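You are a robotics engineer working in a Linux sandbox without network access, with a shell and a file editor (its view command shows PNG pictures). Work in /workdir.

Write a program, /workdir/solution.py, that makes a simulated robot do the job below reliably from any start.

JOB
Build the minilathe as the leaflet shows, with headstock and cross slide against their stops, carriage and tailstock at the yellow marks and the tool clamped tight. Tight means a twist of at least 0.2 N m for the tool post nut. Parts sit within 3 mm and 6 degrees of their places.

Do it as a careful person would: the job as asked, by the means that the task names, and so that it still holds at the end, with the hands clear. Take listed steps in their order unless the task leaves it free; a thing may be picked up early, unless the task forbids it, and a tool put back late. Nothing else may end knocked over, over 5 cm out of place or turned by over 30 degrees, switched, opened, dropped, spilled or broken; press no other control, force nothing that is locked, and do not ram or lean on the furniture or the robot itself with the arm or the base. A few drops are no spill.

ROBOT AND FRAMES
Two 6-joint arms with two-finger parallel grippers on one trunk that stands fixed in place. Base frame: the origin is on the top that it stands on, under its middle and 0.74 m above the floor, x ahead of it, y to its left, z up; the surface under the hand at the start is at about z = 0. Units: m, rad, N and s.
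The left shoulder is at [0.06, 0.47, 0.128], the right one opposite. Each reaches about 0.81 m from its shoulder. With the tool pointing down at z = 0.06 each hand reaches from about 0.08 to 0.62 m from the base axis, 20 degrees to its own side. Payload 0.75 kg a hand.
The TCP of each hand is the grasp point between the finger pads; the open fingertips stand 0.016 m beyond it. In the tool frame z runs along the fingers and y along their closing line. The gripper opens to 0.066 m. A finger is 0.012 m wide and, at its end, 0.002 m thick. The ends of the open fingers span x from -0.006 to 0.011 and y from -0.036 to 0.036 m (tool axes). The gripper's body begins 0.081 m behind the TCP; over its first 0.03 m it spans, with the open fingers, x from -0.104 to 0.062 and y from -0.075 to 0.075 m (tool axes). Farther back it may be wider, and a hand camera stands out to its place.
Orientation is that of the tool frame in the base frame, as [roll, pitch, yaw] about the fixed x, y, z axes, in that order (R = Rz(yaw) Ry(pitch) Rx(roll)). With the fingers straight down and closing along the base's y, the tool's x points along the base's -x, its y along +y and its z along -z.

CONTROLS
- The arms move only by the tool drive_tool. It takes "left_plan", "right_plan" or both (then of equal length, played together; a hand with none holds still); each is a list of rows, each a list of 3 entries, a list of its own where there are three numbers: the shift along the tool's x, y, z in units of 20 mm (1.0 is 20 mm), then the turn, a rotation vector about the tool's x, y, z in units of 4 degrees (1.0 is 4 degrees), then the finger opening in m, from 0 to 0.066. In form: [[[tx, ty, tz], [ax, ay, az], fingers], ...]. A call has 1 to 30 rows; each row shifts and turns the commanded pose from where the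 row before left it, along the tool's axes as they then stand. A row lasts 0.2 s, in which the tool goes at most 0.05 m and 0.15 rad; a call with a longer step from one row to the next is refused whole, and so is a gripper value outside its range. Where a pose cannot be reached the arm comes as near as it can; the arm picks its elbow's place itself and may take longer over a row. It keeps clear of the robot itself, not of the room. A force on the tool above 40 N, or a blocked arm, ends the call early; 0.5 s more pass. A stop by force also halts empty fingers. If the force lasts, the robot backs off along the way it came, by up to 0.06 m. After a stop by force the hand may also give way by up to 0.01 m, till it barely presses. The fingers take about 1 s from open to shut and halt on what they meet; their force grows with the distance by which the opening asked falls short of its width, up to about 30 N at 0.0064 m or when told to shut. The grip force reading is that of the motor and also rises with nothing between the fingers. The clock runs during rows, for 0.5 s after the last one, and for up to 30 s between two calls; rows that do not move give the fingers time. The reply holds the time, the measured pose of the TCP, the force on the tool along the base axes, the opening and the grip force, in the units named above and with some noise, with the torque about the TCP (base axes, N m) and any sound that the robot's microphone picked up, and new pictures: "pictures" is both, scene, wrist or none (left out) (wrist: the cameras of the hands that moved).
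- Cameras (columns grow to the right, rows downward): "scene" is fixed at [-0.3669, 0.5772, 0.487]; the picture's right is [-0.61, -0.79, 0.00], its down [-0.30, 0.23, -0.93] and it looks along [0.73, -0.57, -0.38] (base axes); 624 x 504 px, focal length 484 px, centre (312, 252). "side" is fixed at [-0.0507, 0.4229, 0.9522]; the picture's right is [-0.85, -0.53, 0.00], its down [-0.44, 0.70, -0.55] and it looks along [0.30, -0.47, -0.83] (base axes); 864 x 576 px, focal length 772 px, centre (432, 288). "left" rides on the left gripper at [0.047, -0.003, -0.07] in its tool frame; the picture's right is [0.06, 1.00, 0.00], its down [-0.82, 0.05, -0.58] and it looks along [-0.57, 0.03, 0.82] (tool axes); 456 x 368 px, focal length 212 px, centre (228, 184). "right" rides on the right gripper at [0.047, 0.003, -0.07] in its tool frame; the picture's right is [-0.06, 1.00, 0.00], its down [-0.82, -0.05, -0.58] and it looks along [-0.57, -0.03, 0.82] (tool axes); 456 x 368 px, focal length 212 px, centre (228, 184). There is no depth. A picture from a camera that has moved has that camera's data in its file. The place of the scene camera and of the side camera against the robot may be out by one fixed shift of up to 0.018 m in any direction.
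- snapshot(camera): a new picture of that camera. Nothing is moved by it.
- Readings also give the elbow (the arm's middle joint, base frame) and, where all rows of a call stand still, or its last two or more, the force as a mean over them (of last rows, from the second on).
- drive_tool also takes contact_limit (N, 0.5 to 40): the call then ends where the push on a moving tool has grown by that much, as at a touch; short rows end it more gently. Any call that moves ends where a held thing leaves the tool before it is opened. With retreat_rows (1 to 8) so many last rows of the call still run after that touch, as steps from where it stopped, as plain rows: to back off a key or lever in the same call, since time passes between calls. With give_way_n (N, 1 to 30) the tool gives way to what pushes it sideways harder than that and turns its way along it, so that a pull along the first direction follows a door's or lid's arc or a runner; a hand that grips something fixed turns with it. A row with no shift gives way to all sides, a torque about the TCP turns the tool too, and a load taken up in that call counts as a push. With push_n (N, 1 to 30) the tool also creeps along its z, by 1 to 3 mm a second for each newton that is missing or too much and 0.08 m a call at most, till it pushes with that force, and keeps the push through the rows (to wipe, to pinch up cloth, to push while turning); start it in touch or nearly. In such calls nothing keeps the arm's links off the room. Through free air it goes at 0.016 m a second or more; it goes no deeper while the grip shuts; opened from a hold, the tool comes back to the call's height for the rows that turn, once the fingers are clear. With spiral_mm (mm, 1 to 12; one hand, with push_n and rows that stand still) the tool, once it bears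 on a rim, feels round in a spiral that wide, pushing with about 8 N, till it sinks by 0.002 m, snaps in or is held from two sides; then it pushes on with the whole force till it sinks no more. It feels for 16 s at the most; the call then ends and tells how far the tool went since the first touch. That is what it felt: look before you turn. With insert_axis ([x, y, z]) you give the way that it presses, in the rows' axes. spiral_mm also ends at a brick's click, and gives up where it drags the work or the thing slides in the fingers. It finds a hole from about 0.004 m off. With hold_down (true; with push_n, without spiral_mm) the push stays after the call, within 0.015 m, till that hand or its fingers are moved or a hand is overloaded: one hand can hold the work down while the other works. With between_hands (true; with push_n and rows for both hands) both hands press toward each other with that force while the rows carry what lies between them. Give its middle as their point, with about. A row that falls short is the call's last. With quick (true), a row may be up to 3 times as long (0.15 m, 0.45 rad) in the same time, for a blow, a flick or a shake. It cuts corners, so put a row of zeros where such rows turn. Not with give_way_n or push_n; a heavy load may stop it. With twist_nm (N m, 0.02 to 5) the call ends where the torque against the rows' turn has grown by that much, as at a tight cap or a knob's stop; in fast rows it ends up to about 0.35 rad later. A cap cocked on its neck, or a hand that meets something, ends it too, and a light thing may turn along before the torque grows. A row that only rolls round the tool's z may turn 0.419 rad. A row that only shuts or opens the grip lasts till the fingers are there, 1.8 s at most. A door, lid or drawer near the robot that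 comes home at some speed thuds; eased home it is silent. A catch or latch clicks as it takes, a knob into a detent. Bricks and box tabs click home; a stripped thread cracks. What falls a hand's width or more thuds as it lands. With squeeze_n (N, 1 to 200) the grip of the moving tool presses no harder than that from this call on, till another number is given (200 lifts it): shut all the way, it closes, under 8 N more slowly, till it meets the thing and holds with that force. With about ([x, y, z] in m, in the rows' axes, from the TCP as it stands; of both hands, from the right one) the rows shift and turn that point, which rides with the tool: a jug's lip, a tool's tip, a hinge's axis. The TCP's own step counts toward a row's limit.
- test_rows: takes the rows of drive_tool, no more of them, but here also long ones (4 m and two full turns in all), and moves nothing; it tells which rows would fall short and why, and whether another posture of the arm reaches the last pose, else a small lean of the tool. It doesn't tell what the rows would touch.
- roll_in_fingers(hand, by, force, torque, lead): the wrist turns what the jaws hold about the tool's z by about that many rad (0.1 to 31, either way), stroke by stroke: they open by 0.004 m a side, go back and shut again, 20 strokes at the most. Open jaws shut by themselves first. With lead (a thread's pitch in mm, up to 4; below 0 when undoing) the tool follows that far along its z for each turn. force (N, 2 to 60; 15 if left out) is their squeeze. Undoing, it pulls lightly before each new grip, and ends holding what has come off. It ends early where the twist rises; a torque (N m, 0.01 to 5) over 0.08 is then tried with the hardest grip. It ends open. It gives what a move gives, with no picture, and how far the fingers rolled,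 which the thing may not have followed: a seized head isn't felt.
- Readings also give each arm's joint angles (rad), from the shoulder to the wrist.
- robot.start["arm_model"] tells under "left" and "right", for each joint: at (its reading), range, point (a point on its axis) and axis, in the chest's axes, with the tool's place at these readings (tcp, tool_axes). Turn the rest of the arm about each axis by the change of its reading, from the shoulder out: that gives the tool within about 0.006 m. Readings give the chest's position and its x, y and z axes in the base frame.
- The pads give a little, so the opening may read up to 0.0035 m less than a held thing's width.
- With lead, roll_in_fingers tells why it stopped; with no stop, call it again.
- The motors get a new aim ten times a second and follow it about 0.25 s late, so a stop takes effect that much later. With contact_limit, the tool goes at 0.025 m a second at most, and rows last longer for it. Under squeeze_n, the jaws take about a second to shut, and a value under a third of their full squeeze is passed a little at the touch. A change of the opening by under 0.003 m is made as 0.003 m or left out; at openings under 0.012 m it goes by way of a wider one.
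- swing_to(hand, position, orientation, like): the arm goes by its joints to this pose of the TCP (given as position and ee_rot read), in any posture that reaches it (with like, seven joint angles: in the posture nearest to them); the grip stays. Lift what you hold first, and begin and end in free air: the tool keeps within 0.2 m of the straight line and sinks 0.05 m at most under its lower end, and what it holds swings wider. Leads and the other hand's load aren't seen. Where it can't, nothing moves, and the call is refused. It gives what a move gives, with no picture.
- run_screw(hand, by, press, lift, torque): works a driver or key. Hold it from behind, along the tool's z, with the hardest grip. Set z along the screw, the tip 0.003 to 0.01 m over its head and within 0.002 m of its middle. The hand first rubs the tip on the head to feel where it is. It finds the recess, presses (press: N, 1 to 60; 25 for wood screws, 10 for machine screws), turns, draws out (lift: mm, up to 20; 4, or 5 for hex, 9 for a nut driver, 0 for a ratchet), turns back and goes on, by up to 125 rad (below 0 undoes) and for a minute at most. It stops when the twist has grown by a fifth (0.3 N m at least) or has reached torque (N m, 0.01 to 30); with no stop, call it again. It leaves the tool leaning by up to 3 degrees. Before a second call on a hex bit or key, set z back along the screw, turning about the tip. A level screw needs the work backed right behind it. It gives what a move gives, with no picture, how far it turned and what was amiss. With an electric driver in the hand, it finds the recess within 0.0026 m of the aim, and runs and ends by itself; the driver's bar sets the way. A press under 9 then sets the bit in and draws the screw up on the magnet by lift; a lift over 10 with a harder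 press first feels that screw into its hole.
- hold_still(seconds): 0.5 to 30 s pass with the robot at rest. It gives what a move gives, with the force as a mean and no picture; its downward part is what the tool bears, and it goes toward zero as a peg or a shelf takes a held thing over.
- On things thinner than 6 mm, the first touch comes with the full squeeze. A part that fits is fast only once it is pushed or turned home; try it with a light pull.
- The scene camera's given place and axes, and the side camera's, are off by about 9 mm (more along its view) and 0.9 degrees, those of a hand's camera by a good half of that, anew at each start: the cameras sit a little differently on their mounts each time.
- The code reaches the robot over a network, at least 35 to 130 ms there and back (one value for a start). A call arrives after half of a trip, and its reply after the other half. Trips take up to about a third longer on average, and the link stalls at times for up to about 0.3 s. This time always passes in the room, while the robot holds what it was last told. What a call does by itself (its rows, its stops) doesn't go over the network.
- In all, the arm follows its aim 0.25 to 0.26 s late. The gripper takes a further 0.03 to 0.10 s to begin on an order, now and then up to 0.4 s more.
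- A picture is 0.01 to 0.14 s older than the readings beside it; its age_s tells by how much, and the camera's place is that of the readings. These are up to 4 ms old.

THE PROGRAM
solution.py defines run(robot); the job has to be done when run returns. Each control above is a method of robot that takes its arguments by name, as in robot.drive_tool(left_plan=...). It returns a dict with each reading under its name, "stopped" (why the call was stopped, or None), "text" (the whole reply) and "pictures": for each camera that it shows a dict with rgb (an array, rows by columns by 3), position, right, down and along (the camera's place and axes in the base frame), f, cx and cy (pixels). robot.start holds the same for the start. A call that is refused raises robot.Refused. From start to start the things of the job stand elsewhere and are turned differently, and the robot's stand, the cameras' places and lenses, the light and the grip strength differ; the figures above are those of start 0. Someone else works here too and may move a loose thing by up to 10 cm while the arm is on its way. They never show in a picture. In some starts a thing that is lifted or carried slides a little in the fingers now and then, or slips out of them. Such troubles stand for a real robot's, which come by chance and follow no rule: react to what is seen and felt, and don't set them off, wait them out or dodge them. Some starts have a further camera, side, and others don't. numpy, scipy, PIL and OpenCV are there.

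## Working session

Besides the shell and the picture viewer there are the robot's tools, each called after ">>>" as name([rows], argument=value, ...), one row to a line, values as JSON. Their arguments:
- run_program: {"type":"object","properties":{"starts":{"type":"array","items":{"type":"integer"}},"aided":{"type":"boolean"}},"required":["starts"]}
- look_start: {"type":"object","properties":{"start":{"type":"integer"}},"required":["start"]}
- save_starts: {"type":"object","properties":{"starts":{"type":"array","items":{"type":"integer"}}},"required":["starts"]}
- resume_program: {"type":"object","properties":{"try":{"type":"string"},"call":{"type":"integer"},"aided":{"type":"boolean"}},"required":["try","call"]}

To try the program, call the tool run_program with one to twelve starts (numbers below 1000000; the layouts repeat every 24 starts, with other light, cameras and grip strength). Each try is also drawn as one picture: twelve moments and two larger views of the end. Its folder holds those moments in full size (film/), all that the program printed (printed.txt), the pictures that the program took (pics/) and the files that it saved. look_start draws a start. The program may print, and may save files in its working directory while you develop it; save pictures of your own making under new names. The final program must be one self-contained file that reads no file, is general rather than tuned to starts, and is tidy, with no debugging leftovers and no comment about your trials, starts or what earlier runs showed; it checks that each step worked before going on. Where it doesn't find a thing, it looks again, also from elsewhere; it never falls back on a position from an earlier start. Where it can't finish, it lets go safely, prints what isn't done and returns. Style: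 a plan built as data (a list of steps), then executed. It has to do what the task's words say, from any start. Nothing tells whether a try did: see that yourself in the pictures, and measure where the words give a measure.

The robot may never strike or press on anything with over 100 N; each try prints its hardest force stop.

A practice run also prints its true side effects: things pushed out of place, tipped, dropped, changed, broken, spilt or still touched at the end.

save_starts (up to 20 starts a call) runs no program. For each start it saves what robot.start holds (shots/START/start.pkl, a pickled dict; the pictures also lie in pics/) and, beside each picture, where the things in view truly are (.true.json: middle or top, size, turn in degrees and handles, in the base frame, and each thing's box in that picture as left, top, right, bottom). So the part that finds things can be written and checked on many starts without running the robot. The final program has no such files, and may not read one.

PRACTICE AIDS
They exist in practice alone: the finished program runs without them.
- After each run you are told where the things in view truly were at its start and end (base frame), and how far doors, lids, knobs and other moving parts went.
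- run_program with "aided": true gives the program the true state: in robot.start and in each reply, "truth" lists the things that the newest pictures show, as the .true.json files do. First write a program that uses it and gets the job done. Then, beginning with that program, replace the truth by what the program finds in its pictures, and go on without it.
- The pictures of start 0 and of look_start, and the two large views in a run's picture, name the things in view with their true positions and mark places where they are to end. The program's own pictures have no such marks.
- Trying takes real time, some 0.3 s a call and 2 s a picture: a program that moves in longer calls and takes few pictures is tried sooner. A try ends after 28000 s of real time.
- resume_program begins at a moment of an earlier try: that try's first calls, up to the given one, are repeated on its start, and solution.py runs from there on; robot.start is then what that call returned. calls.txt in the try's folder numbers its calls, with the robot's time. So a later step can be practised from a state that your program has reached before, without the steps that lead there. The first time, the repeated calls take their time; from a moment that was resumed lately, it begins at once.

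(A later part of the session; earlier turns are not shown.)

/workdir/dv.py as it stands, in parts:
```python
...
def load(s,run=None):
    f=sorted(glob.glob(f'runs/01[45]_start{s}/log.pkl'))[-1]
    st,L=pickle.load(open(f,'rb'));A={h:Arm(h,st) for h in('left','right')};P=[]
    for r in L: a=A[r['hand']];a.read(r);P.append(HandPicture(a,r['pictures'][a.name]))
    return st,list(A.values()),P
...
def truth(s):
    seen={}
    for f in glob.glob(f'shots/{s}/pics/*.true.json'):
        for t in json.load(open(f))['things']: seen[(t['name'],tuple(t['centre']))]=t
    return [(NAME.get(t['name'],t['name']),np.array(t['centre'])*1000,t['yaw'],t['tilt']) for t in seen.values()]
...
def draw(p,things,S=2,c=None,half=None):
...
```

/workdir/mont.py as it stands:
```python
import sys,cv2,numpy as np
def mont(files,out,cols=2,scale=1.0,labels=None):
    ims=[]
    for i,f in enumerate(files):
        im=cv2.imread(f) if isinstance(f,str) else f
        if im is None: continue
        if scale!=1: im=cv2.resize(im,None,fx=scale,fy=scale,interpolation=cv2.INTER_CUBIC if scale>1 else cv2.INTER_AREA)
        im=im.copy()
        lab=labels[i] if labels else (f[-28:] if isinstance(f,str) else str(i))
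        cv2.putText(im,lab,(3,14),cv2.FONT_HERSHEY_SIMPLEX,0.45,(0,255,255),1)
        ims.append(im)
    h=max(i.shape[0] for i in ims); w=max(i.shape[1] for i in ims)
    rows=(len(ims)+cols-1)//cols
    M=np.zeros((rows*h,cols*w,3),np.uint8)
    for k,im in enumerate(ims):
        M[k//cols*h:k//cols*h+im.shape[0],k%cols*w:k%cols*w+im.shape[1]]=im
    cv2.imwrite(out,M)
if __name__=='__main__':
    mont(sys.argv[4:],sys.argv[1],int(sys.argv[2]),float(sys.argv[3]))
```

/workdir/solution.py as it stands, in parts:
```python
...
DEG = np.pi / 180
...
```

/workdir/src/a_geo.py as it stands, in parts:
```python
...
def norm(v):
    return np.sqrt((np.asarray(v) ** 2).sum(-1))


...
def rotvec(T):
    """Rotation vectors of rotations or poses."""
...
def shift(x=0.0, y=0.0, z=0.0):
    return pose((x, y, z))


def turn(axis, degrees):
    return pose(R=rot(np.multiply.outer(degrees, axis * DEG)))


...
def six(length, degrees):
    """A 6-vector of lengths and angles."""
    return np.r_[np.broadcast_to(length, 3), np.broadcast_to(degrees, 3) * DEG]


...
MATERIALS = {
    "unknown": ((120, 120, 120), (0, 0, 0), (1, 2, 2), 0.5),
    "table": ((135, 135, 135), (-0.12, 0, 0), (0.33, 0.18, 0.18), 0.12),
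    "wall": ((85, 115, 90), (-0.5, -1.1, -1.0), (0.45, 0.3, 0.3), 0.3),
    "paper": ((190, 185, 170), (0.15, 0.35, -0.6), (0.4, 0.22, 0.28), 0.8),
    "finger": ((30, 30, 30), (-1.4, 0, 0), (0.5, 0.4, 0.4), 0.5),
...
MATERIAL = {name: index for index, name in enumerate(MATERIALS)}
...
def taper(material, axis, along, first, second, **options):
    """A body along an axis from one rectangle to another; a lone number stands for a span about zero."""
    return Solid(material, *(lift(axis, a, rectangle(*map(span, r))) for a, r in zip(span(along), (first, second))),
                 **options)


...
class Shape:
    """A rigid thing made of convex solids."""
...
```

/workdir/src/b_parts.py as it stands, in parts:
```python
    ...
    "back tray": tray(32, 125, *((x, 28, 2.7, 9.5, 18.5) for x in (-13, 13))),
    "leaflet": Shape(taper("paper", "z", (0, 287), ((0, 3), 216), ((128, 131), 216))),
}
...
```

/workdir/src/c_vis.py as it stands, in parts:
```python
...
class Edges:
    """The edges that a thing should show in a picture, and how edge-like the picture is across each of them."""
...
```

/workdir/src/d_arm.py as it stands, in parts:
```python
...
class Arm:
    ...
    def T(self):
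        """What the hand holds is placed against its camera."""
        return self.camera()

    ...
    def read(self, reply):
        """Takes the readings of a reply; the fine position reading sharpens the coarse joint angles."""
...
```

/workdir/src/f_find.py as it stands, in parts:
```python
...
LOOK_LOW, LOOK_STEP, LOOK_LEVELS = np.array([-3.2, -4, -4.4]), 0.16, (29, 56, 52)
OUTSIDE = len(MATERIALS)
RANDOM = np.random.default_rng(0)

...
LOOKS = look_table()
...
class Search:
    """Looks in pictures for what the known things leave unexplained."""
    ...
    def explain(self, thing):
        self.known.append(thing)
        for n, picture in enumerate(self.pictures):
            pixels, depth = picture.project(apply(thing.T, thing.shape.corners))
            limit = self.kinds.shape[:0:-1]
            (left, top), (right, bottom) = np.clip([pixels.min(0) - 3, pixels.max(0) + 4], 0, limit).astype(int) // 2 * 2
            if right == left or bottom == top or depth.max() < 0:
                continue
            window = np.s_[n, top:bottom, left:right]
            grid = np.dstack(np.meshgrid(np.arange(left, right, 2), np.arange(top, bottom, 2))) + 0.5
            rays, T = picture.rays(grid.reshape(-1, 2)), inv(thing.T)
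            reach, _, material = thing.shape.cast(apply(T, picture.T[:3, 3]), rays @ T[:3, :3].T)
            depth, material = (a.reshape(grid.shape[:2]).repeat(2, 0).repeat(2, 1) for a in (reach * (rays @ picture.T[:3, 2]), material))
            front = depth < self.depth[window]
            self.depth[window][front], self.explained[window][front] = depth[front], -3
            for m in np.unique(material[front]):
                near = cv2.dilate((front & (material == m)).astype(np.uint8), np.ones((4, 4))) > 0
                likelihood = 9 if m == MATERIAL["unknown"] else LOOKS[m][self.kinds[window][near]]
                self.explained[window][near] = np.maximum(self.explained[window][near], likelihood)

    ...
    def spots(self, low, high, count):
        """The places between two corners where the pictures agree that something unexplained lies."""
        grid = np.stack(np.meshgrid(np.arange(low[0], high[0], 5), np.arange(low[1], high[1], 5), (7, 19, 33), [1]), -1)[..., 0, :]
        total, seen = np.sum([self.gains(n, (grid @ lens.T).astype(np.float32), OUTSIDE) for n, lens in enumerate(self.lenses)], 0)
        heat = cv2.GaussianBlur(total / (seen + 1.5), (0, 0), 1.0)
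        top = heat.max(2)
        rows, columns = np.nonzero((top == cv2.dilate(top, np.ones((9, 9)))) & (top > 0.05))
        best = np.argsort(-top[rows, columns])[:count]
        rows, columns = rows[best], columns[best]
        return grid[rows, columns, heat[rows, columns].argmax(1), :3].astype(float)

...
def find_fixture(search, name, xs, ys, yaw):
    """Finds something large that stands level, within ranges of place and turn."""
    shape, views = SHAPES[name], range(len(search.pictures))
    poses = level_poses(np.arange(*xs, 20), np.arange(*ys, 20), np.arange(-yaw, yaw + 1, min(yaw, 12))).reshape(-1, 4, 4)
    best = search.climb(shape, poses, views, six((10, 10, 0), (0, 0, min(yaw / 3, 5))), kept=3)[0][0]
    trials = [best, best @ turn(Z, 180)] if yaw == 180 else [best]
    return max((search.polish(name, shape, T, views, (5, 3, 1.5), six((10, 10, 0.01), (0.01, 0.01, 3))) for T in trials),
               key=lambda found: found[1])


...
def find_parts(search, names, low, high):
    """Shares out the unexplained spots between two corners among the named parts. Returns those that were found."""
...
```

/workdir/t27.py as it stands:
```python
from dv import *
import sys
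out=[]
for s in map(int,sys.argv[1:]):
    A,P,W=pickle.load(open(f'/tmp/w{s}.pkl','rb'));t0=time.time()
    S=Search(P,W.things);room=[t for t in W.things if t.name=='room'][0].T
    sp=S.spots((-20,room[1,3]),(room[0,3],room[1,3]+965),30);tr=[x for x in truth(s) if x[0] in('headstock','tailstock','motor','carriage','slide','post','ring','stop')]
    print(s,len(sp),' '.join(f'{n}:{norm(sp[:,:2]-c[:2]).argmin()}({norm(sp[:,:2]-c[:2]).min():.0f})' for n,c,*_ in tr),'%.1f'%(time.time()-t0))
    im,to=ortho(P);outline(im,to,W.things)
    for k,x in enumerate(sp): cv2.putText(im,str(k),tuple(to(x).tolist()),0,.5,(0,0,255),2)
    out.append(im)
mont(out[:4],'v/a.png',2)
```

View /workdir/v/a.png

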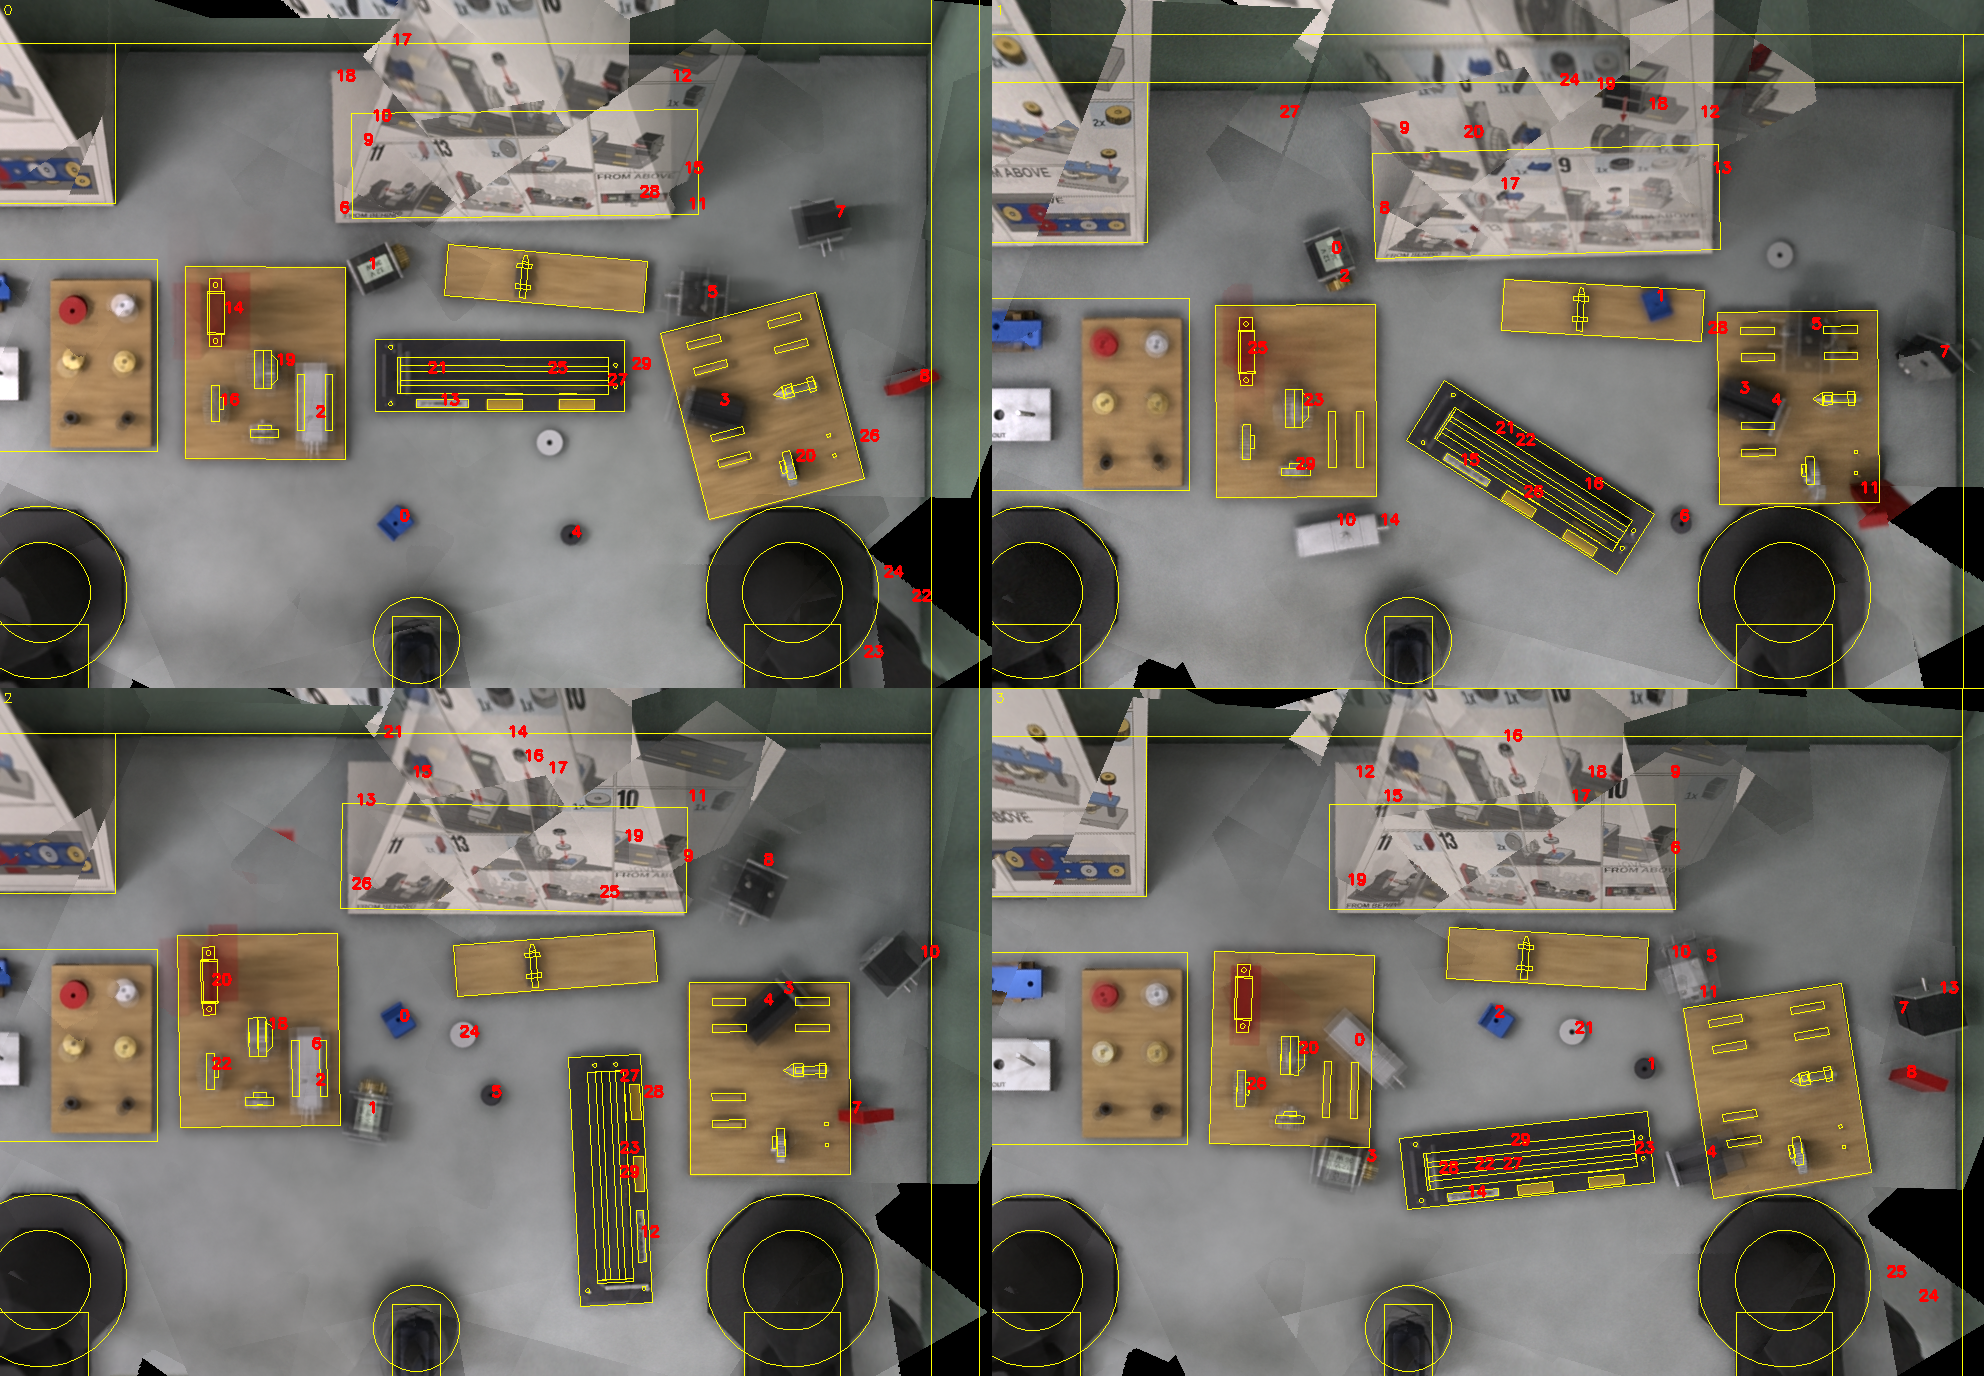

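```bash
cd /workdir && python3 - <<'E'
p='src/a_geo.py';s=open(p).read()
s=s.replace('(0.33, 0.18, 0.18), 0.12)','(0.33, 0.18, 0.18), 0.04)')
open(p,'w').write(s)
p='src/f_find.py';s=open(p).read()
s=s.replace('''            for m in np.unique(material[front]):
                near = cv2.dilate((front & (material == m)).astype(np.uint8), np.ones((4, 4))) > 0
                likelihood = 9 if m == MATERIAL["unknown"] else LOOKS[m][self.kinds[window][near]]
''','''            for m in np.unique(material[front]):
                near = cv2.dilate((front & (material == m)).astype(np.uint8), np.ones((5, 5))) > 0
                likelihood = 9 if m in PATTERNED else LOOKS[m][self.kinds[window][near]] + 1
''')
s=s.replace('''OUTSIDE = len(MATERIALS)''','''OUTSIDE = len(MATERIALS)
PATTERNED = MATERIAL["unknown"], MATERIAL["paper"], MATERIAL["label"]''')
s=s.replace('''        heat = cv2.GaussianBlur(total / (seen + 1.5), (0, 0), 1.0)''','''        heat = cv2.GaussianBlur((total - 2.5) / (seen + 1), (0, 0), 1.2)''').replace('(top > 0.05)','(top > -0.6)')
s=s.replace('(5, 3, 1.5), six((10, 10, 0.01)','(10, 7, 5, 3, 1.5), six((20, 20, 0.01)')
open(p,'w').write(s)
E
export OMP_NUM_THREADS=1; (python3 t26.py 0 1 2 3 4 5 > /tmp/o1 2>&1 &  python3 t26.py 6 7 8 10 13 17 > /tmp/o2 2>&1; wait); cat /tmp/o1 /tmp/o2 | cut -c1-100;python3 t27.py 1 8 13 17 0 2 3 4 5 6 7 10
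```

```text
0 room [ 742. -638.] t 9.6 2.0 bed err [2.66 2.71] 0.47 0.90 0.66 0.63 0.68
1 room [ 744. -644.] t 6.1 1.4 bed err [-0.96 -0.46] -0.07 0.85 0.65 0.56 0.69
2 room [ 742. -642.] t 5.4 1.4 bed err [-1.14  1.75] -0.01 0.92 0.78 0.60 0.80
3 room [ 746. -690.] t 6.1 1.4 bed err [4.95 3.8 ] 0.44 0.90 0.64 0.66 0.70
4 room [ 736. -644.] t 5.1 1.3 bed err [-1.86 -1.14] -0.67 0.90 0.62 0.68 0.78
5 room [ 734. -646.] t 5.2 1.3 bed err [-2.05 -1.95] -0.48 0.88 0.59 0.68 0.74
6 room [ 694. -640.] t 6.3 1.6 bed err [0.55 3.12] 0.70 0.89 0.62 0.69 0.76
7 room [ 750. -644.] t 5.6 1.8 bed err [5.05 2.23] -0.73 0.85 0.69 0.59 0.77
8 room [ 698. -692.] t 5.5 1.3 bed err [2.79 0.4 ] 0.56 0.80 0.66 0.65 0.63
10 room [ 732. -644.] t 7.6 1.5 bed err [-3.61 -1.9 ] -0.97 0.91 0.71 0.70 0.74
13 room [ 744. -644.] t 5.1 1.4 bed err [ 0.46 -1.72] -0.26 0.87 0.68 0.61 0.74
17 room [ 740. -692.] t 5.7 1.3 bed err [-2.16  1.57] 0.31 0.88 0.61 0.67 0.69
1 30 headstock:5(14) motor:1(11) carriage:4(8) slide:2(7) post:0(3) ring:9(4) tailstock:7(21) stop:8(17) 1.6
8 30 headstock:5(14) motor:0(16) carriage:4(20) slide:6(14) post:1(9) ring:18(4) tailstock:9(29) stop:14(13) 1.3
13 30 headstock:9(22) motor:1(17) carriage:3(30) slide:2(8) post:0(4) ring:13(2) tailstock:11(16) stop:7(9) 1.3
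17 30 headstock:5(16) motor:3(19) carriage:1(17) slide:0(37) post:2(3) ring:8(4) tailstock:10(27) stop:7(14) 1.2
0 30 headstock:5(9) motor:3(9) carriage:0(21) slide:1(29) post:2(11) ring:6(2) tailstock:8(10) stop:7(9) 1.2
2 30 headstock:4(3) motor:6(18) carriage:0(22) slide:1(4) post:3(6) ring:12(4) tailstock:8(14) stop:7(5) 1.3
3 30 headstock:2(18) motor:1(21) carriage:4(17) slide:5(23) post:0(4) ring:14(4) tailstock:7(16) stop:8(4) 1.7
4 30 headstock:5(9) motor:0(16) carriage:3(10) slide:2(25) post:1(3) ring:10(4) tailstock:6(15) stop:8(7) 1.1
5 30 headstock:3(11) motor:2(14) carriage:0(13) slide:8(26) post:1(7) ring:11(3) tailstock:5(4) stop:6(11) 1.1
6 30 headstock:4(25) motor:1(17) carriage:3(2) slide:5(16) post:0(1) ring:9(15) tailstock:6(7) stop:7(5) 1.1
7 30 headstock:4(24) motor:2(5) carriage:0(21) slide:5(11) post:1(2) ring:17(12) tailstock:7(23) stop:11(16) 1.2
10 30 headstock:1(4) motor:5(12) carriage:0(17) slide:6(28) post:2(2) ring:10(5) tailstock:9(32) stop:8(9) 1.6
```

View /workdir/v/a.png

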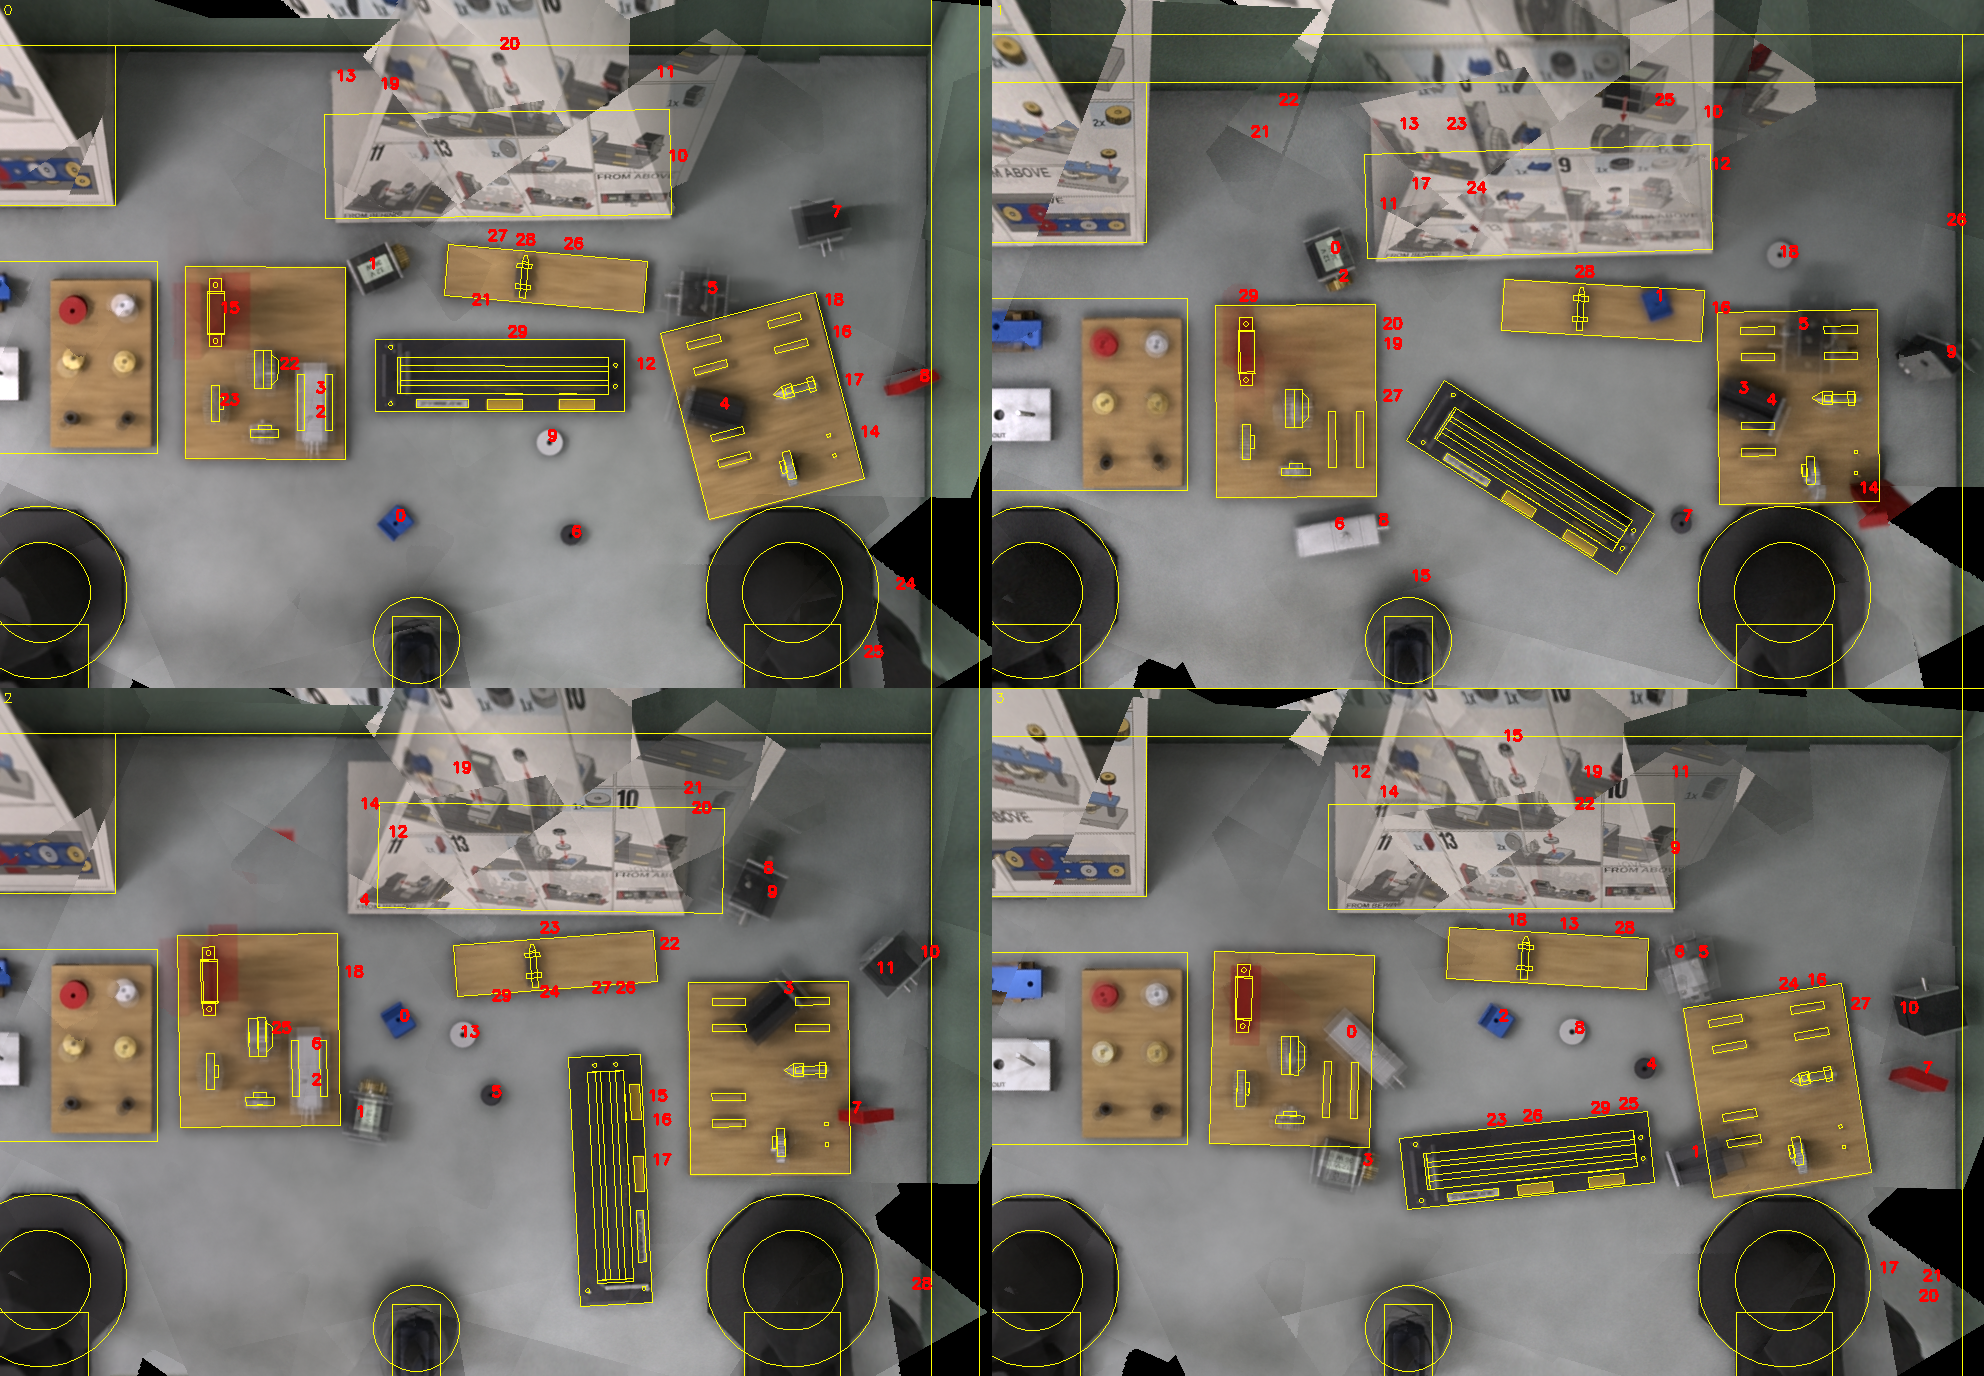

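```bash
cd /workdir && export OMP_NUM_THREADS=1; cat > t28.py <<'E'
from dv import *
out=[]
for s in(13,17,4):
    A,P,W=pickle.load(open(f'/tmp/w{s}.pkl','rb'));L=[t for t in W.things if t.name=='leaflet'][0]
    print(s,L.T[:3,3],rotvec(L.T)[2]/DEG,[x for x in truth(s) if 'leaf' in x[0] or 'instr' in x[0]])
    n=[len(Edges(p,L,[L],3)) for p in P]
    for k in np.argsort(n)[::-1][:4]: out.append(draw(P[k],[L],1))
mont(out,'v/a.png',4)
E
python3 t28.py
```

```text
13 [ 522.79 -167.08    0.  ] -1.0136600364623174 []
17 [ 524.32 -116.33    0.  ] 0.10392976709730736 []
4 [525.96 -57.6    0.  ] -3.0899064307971815 []
```

View /workdir/v/a.png

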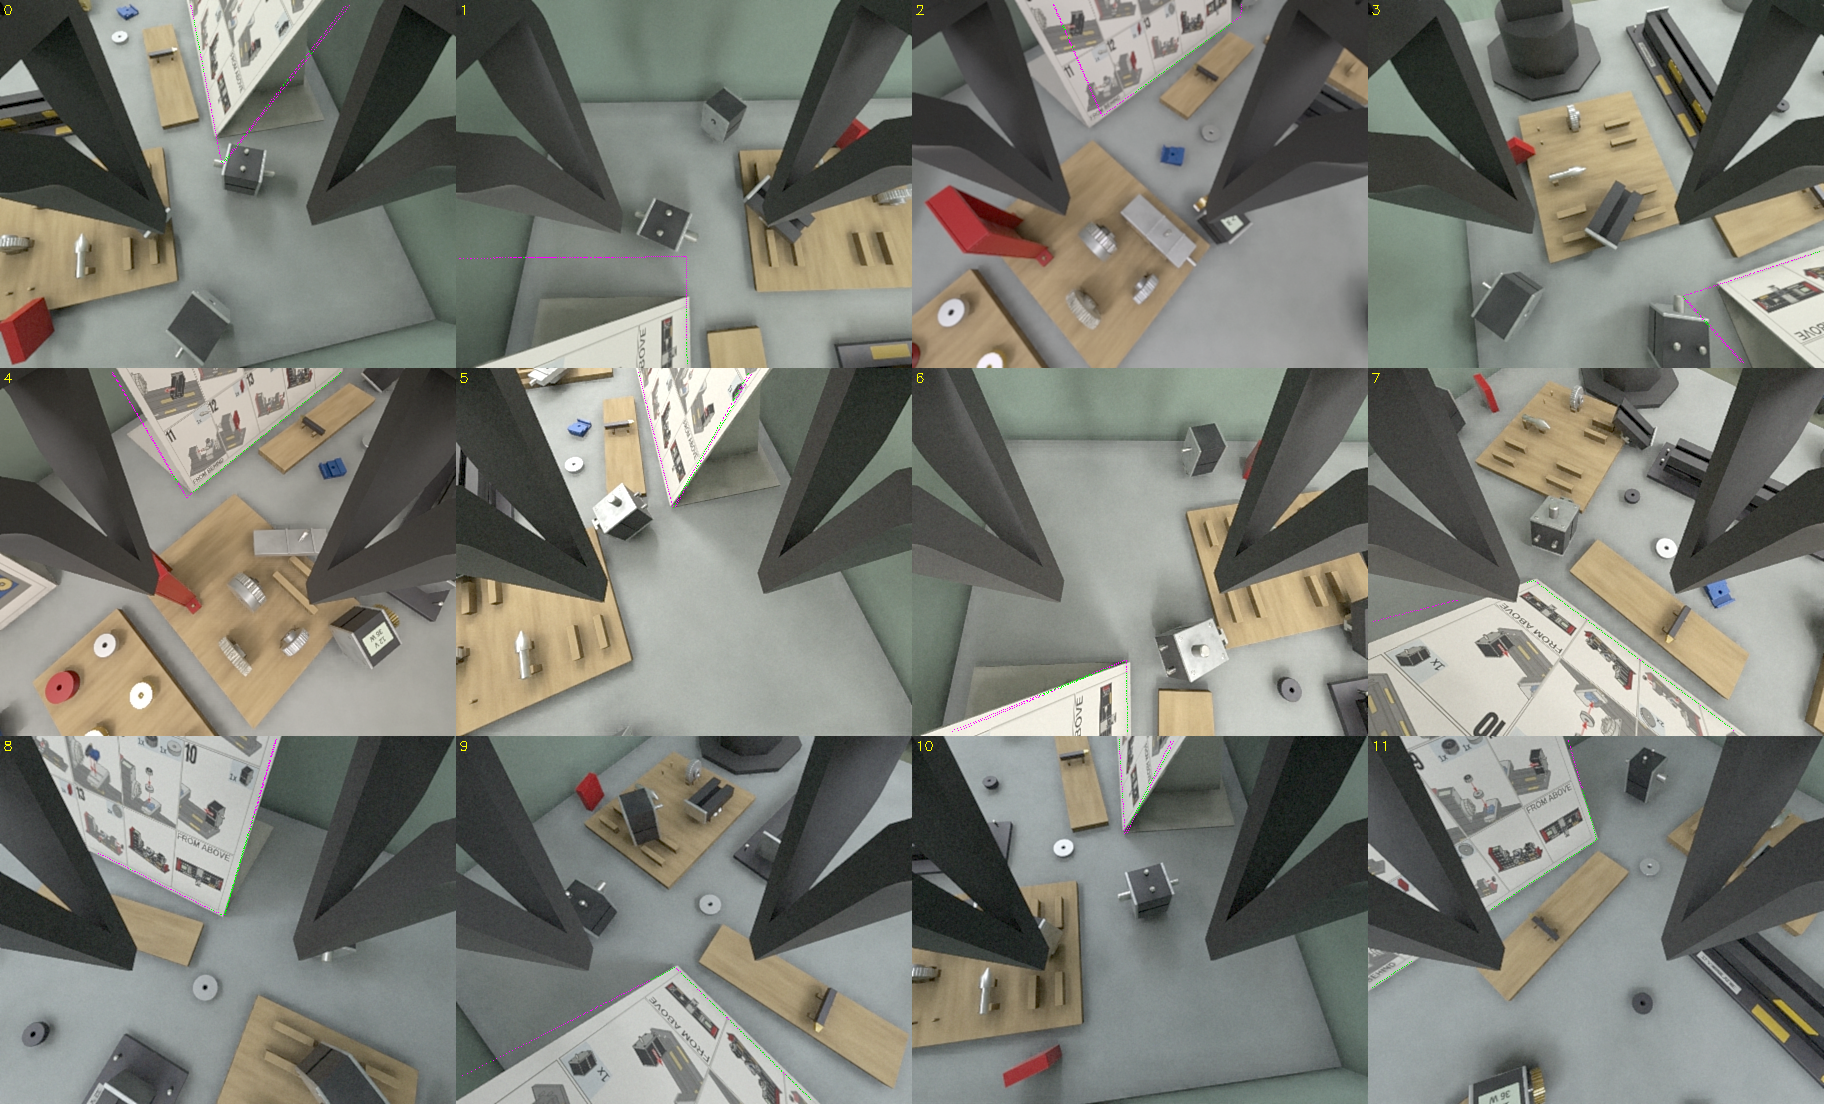

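```bash
cd /workdir && export OMP_NUM_THREADS=1; python3 - <<'E'
p='src/b_parts.py';s=open(p).read()
s=s.replace('''Shape(taper("paper", "z", (0, 287), ((0, 3), 216), ((128, 131), 216))),''','''Shape(taper("paper", "z", (0, 287), ((0, 2), 211), ((128, 130), 211)),
                     taper("paper", "z", (0, 280), ((6, 195), 209), ((131, 195), 209), edges=False)),''')
open(p,'w').write(s)
p='src/f_find.py';s=open(p).read()
s=s.replace('''    trials = [best, best @ turn(Z, 180)] if yaw == 180 else [best]
''','''    trials = [best @ twin for twin in (shift(), turn(Z, 180) if yaw == 180 else shift(0, 25), shift(0, -25))]
''')
open(p,'w').write(s)
E
(python3 t26.py 0 1 2 3 4 5 > /tmp/o1 2>&1 &  python3 t26.py 6 7 8 10 13 17 > /tmp/o2 2>&1; wait); cat /tmp/o1 /tmp/o2 | cut -c1-100;python3 t27.py 1 8 13 17 0 2 3 4 5 6 7 10;sed -i 's/for s in(13,17,4)/for s in STARTS/; s/\[:4\]/[:1]/' t28.py; python3 t28.py
```

```text
0 room [ 742. -638.] t 9.6 1.4 bed err [2.64 2.7 ] 0.47 0.91 0.66 0.63 0.68
1 room [ 746. -644.] t 10.4 1.5 bed err [-0.96 -0.45] -0.08 0.85 0.65 0.56 0.69
2 room [ 742. -642.] t 8.1 1.5 bed err [-1.11  1.73] -0.01 0.92 0.78 0.59 0.80
3 room [ 746. -690.] t 11.4 1.8 bed err [4.97 3.77] 0.44 0.89 0.64 0.66 0.70
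4 room [ 736. -644.] t 8.0 1.2 bed err [-1.85 -1.15] -0.66 0.90 0.62 0.68 0.78
5 room [ 734. -646.] t 7.5 1.3 bed err [-2.06 -1.89] -0.48 0.88 0.59 0.68 0.74
6 room [ 696. -640.] t 8.3 1.6 bed err [0.56 3.1 ] 0.71 0.89 0.64 0.69 0.76
7 room [ 750. -644.] t 10.6 1.5 bed err [5.04 2.18] -0.73 0.85 0.69 0.59 0.77
8 room [ 698. -692.] t 9.0 1.3 bed err [2.76 0.42] 0.55 0.81 0.66 0.65 0.63
10 room [ 732. -644.] t 8.3 1.6 bed err [-3.6  -1.93] -0.97 0.91 0.71 0.70 0.74
13 room [ 744. -644.] t 8.7 1.7 bed err [ 0.36 -1.72] -0.27 0.86 0.68 0.61 0.75
17 room [ 740. -692.] t 7.9 1.2 bed err [-2.2   1.53] 0.30 0.88 0.61 0.67 0.68
1 30 headstock:5(14) motor:1(11) carriage:4(8) slide:2(7) post:0(3) ring:9(4) tailstock:7(21) stop:8(17) 1.4
8 30 headstock:5(14) motor:0(16) carriage:4(20) slide:6(14) post:1(9) ring:13(4) tailstock:9(29) stop:10(15) 1.2
13 30 headstock:6(35) motor:1(17) carriage:3(30) slide:2(8) post:0(4) ring:10(2) tailstock:9(16) stop:7(9) 1.2
17 30 headstock:5(17) motor:3(19) carriage:1(17) slide:0(37) post:2(3) ring:8(4) tailstock:9(27) stop:7(14) 1.1
0 30 headstock:5(9) motor:3(9) carriage:0(21) slide:1(29) post:2(11) ring:6(2) tailstock:8(10) stop:7(9) 1.1
2 30 headstock:4(3) motor:6(18) carriage:0(22) slide:1(4) post:3(6) ring:10(3) tailstock:8(14) stop:7(5) 1.1
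3 30 headstock:2(18) motor:1(21) carriage:4(17) slide:5(23) post:0(4) ring:9(4) tailstock:7(16) stop:8(4) 1.1
4 30 headstock:6(17) motor:0(16) carriage:4(10) slide:3(30) post:1(3) ring:9(4) tailstock:7(15) stop:8(7) 1.1
5 30 headstock:4(11) motor:3(14) carriage:0(13) slide:8(29) post:1(7) ring:10(3) tailstock:6(4) stop:7(11) 1.1
6 30 headstock:4(25) motor:1(17) carriage:3(2) slide:5(16) post:0(1) ring:8(15) tailstock:6(7) stop:7(5) 1.1
7 30 headstock:4(24) motor:2(5) carriage:0(21) slide:5(11) post:1(2) ring:16(12) tailstock:7(23) stop:9(16) 1.1
10 30 headstock:1(4) motor:5(12) carriage:0(17) slide:7(28) post:2(2) ring:10(5) tailstock:9(32) stop:8(9) 1.2
0 [536.73 -50.28  -0.  ] 0.22649462756599612 []
1 [ 529.84 -107.73    0.  ] 0.919828864207493 []
2 [541.3  -58.64  -0.  ] -4.393346862691197 []
3 [ 535.94 -175.31    0.  ] 1.0339451329803735 []
4 [526.66 -56.66   0.  ] -3.7763353407556144 []
5 [ 545.53 -139.1     0.  ] 0.3279653678910635 []
6 [498.72 -89.63   0.  ] -0.1756448497439114 []
7 [ 557.93 -115.17    0.  ] 0.35227441482891386 []
8 [ 482.82 -169.37    0.  ] 1.4323132581628613 []
10 [548.91 -96.7    0.  ] -0.10707177951020568 []
13 [ 522.68 -124.82    0.  ] -0.4275976282480316 []
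17 [ 524.75 -119.99    0.  ] 0.2718237946318242 []
```

View /workdir/v/a.png

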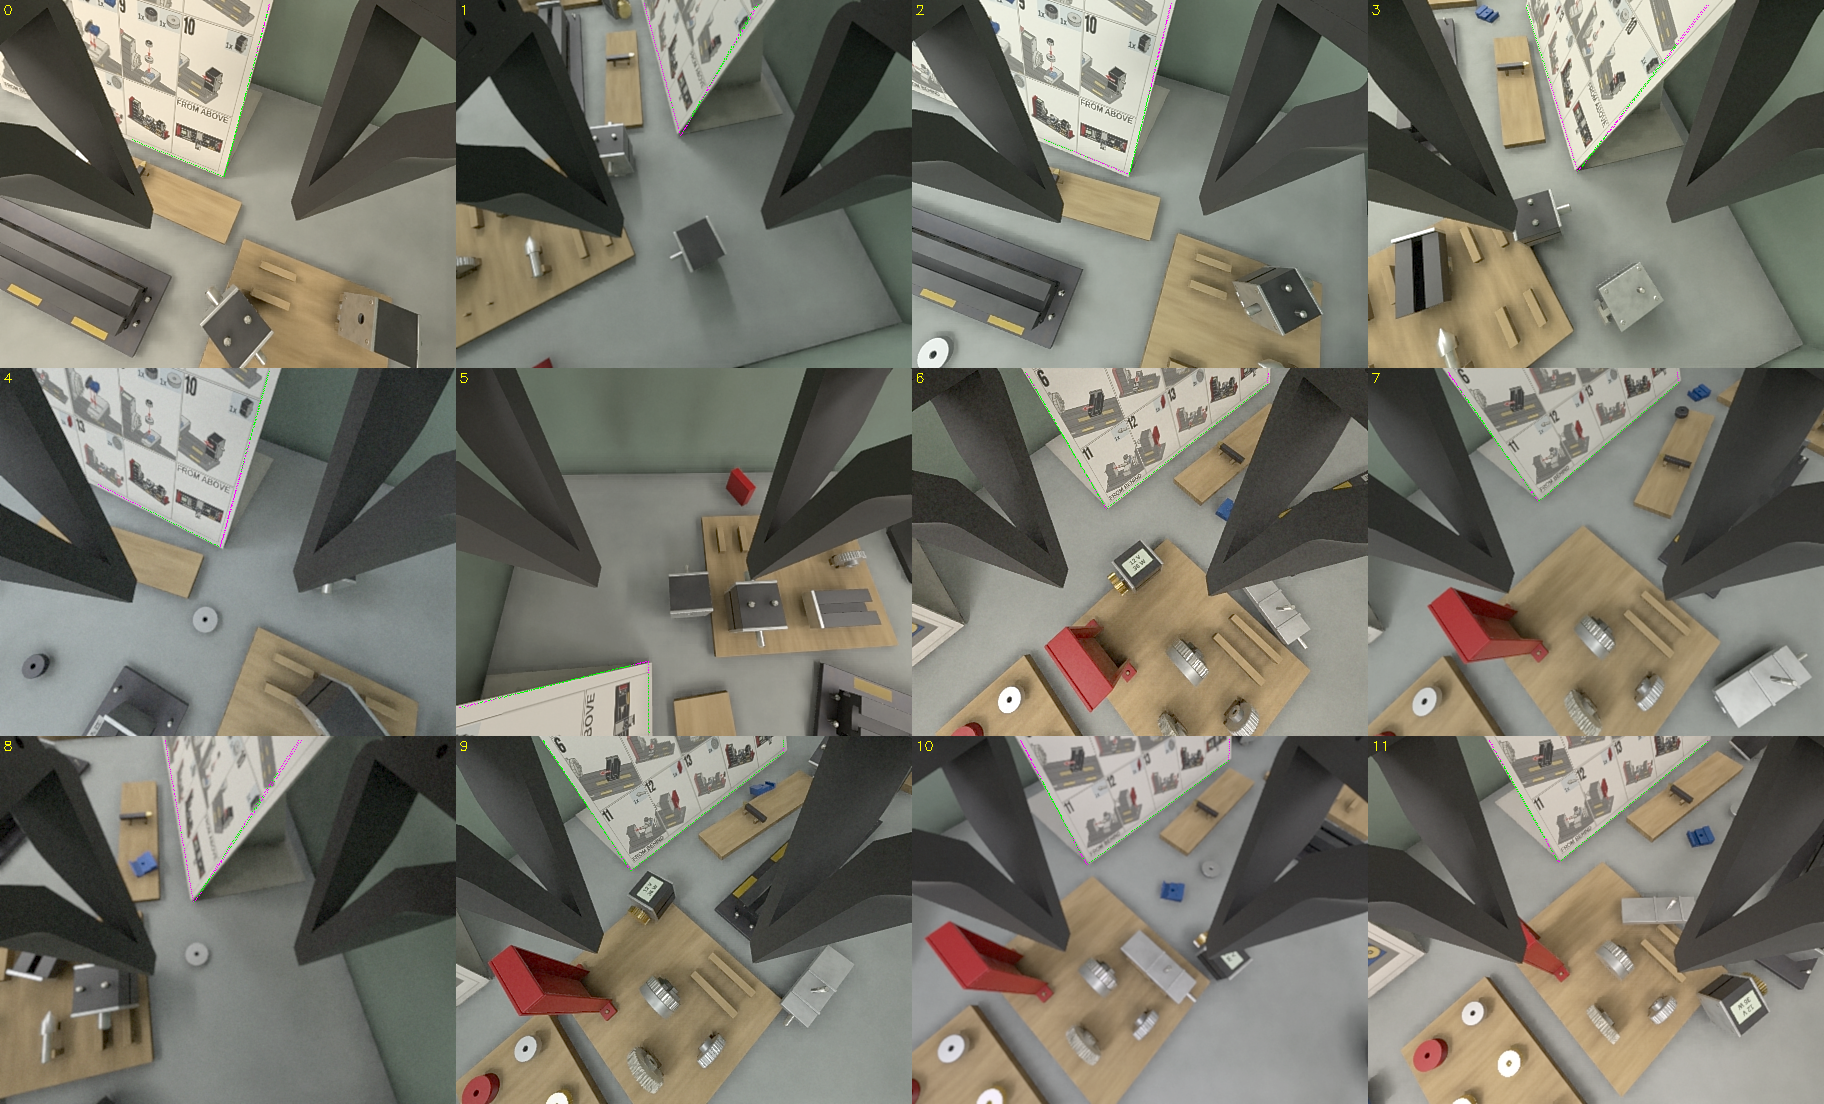

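```bash
cd /workdir && export OMP_NUM_THREADS=1; cat > t29.py <<'E'
from dv import *
import sys
ROUNDS=[['slide','headstock','tailstock','motor','carriage','stop','post'],['ring','nut']]
def judge(t,tr):
    c=[(norm(c-t.middle),yaw,tilt) for n,c,yaw,tilt in tr if n==t.name];d=min(c) if c else(0,0,0);tl=np.degrees(np.arccos(np.clip(t.T[2,2],-1,1)));yw=(np.degrees(np.arctan2(t.T[1,0],t.T[0,0]))-d[1]+180)%360-180
    rnd=t.name in('chuck','gear','wheel','centre','ring','nut');bad=d[0]>9 or(abs(tl-d[2])>4 and not(t.name=='ring' and tl>176)) or(not rnd and d[2]<45 and abs(yw)>6 and not(t.name=='stop' and abs(yw)>174))
    return f'(!d{d[0]:.0f} y{yw:.0f} t{tl:.0f}/{d[2]})' if bad else ''
if __name__=='__main__':
  for s in map(int,sys.argv[1:]):
    A,P,W=pickle.load(open(f'/tmp/w{s}.pkl','rb'));t0=time.time()
    S=Search(P,W.things);room=[t for t in W.things if t.name=='room'][0].T;tr=truth(s);msg=f'{s}';F=[]
    for names in ROUNDS:
        for t,e in find_parts(S,names,(-20,room[1,3]),(room[0,3],room[1,3]+965)):
            S.explain(t);msg+=f' {t.name[:5]}:{e:.0f}'+judge(t,tr);F.append((t.name,t.T))
        msg+=f' |{time.time()-t0:.1f}s'
    print(msg);pickle.dump(F,open(f'/tmp/found{s}.pkl','wb'))
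E
cat > both.sh <<'E'
export OMP_NUM_THREADS=1
(python3 $1 0 1 2 3 4 5 > /tmp/o1 2>&1 &  python3 $1 6 7 8 10 13 17 > /tmp/o2 2>&1; wait); cat /tmp/o1 /tmp/o2
E
bash both.sh t29.py
```

```text
0 slide:1745(!d6 y-12 t5/12) heads:3578(!d6 y-179 t0/0) tails:2728 motor:3042 carri:3590 stop:638 post:1247 |8.0s ring:496 nut:732 |8.9s
1 slide:3457 heads:1412(!d3 y126 t126/0) tails:2133(!d13 y179 t1/0) motor:3264 carri:2588 stop:375 post:1140 |6.8s ring:677 nut:610 |7.6s
2 slide:4511 heads:3900 motor:3334 carri:3585(!d2 y-0 t20/24) stop:696 post:1417 |8.2s ring:568 nut:513(!d0 y111 t168/0) |9.1s
3 slide:3197 heads:3966 carri:3218 stop:523 post:1182 |5.9s ring:540 nut:693 |6.9s
4 slide:2533 heads:3138(!d6 y177 t5/0) tails:3268 motor:3604 carri:3089 stop:449 post:1217 |6.4s ring:734 nut:695(!d0 y-44 t177/0) |7.3s
5 slide:1575(!d4 y-0 t52/57) heads:3773(!d5 y-180 t0/0) tails:2650 carri:3395 stop:833 post:1297 |7.3s ring:610 nut:567(!d0 y61 t178/0) |8.3s
6 slide:2533(!d2 y1 t7/0) heads:3564 tails:1953 motor:3267 carri:2529 stop:484 post:1257 |7.1s ring:692 nut:741 |8.1s
7 slide:2824(!d8 y0 t8/0) heads:3540 motor:3332 carri:1794(!d2 y179 t18/1) stop:189(!d6 y180 t91/0) post:1075(!d5 y-0 t4/0) |7.4s ring:71(!d811 y8 t10/0) nut:504 |8.3s
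8 slide:2572 heads:3044 motor:2893 carri:2608 stop:192(!d7 y-176 t87/0) post:1117 |7.3s ring:388 nut:426(!d0 y-127 t179/0) |8.4s
10 slide:3204 heads:4387 tails:2685(!d17 y-180 t1/0) motor:3066 carri:3892 stop:901(!d10 y125 t90/90) post:1048 |7.2s ring:883 nut:652(!d0 y132 t171/0) |7.9s
13 slide:3373 heads:2898 motor:3488 carri:3485 stop:632(!d2 y179 t154/25) post:1293 |6.5s ring:739 nut:725(!d0 y10 t4/0) |7.5s
17 slide:2984 heads:4516 motor:3382 carri:2099(!d5 y-4 t24/33) stop:294(!d5 y179 t92/0) post:1294 |7.0s ring:704 nut:730 |8.1s
```

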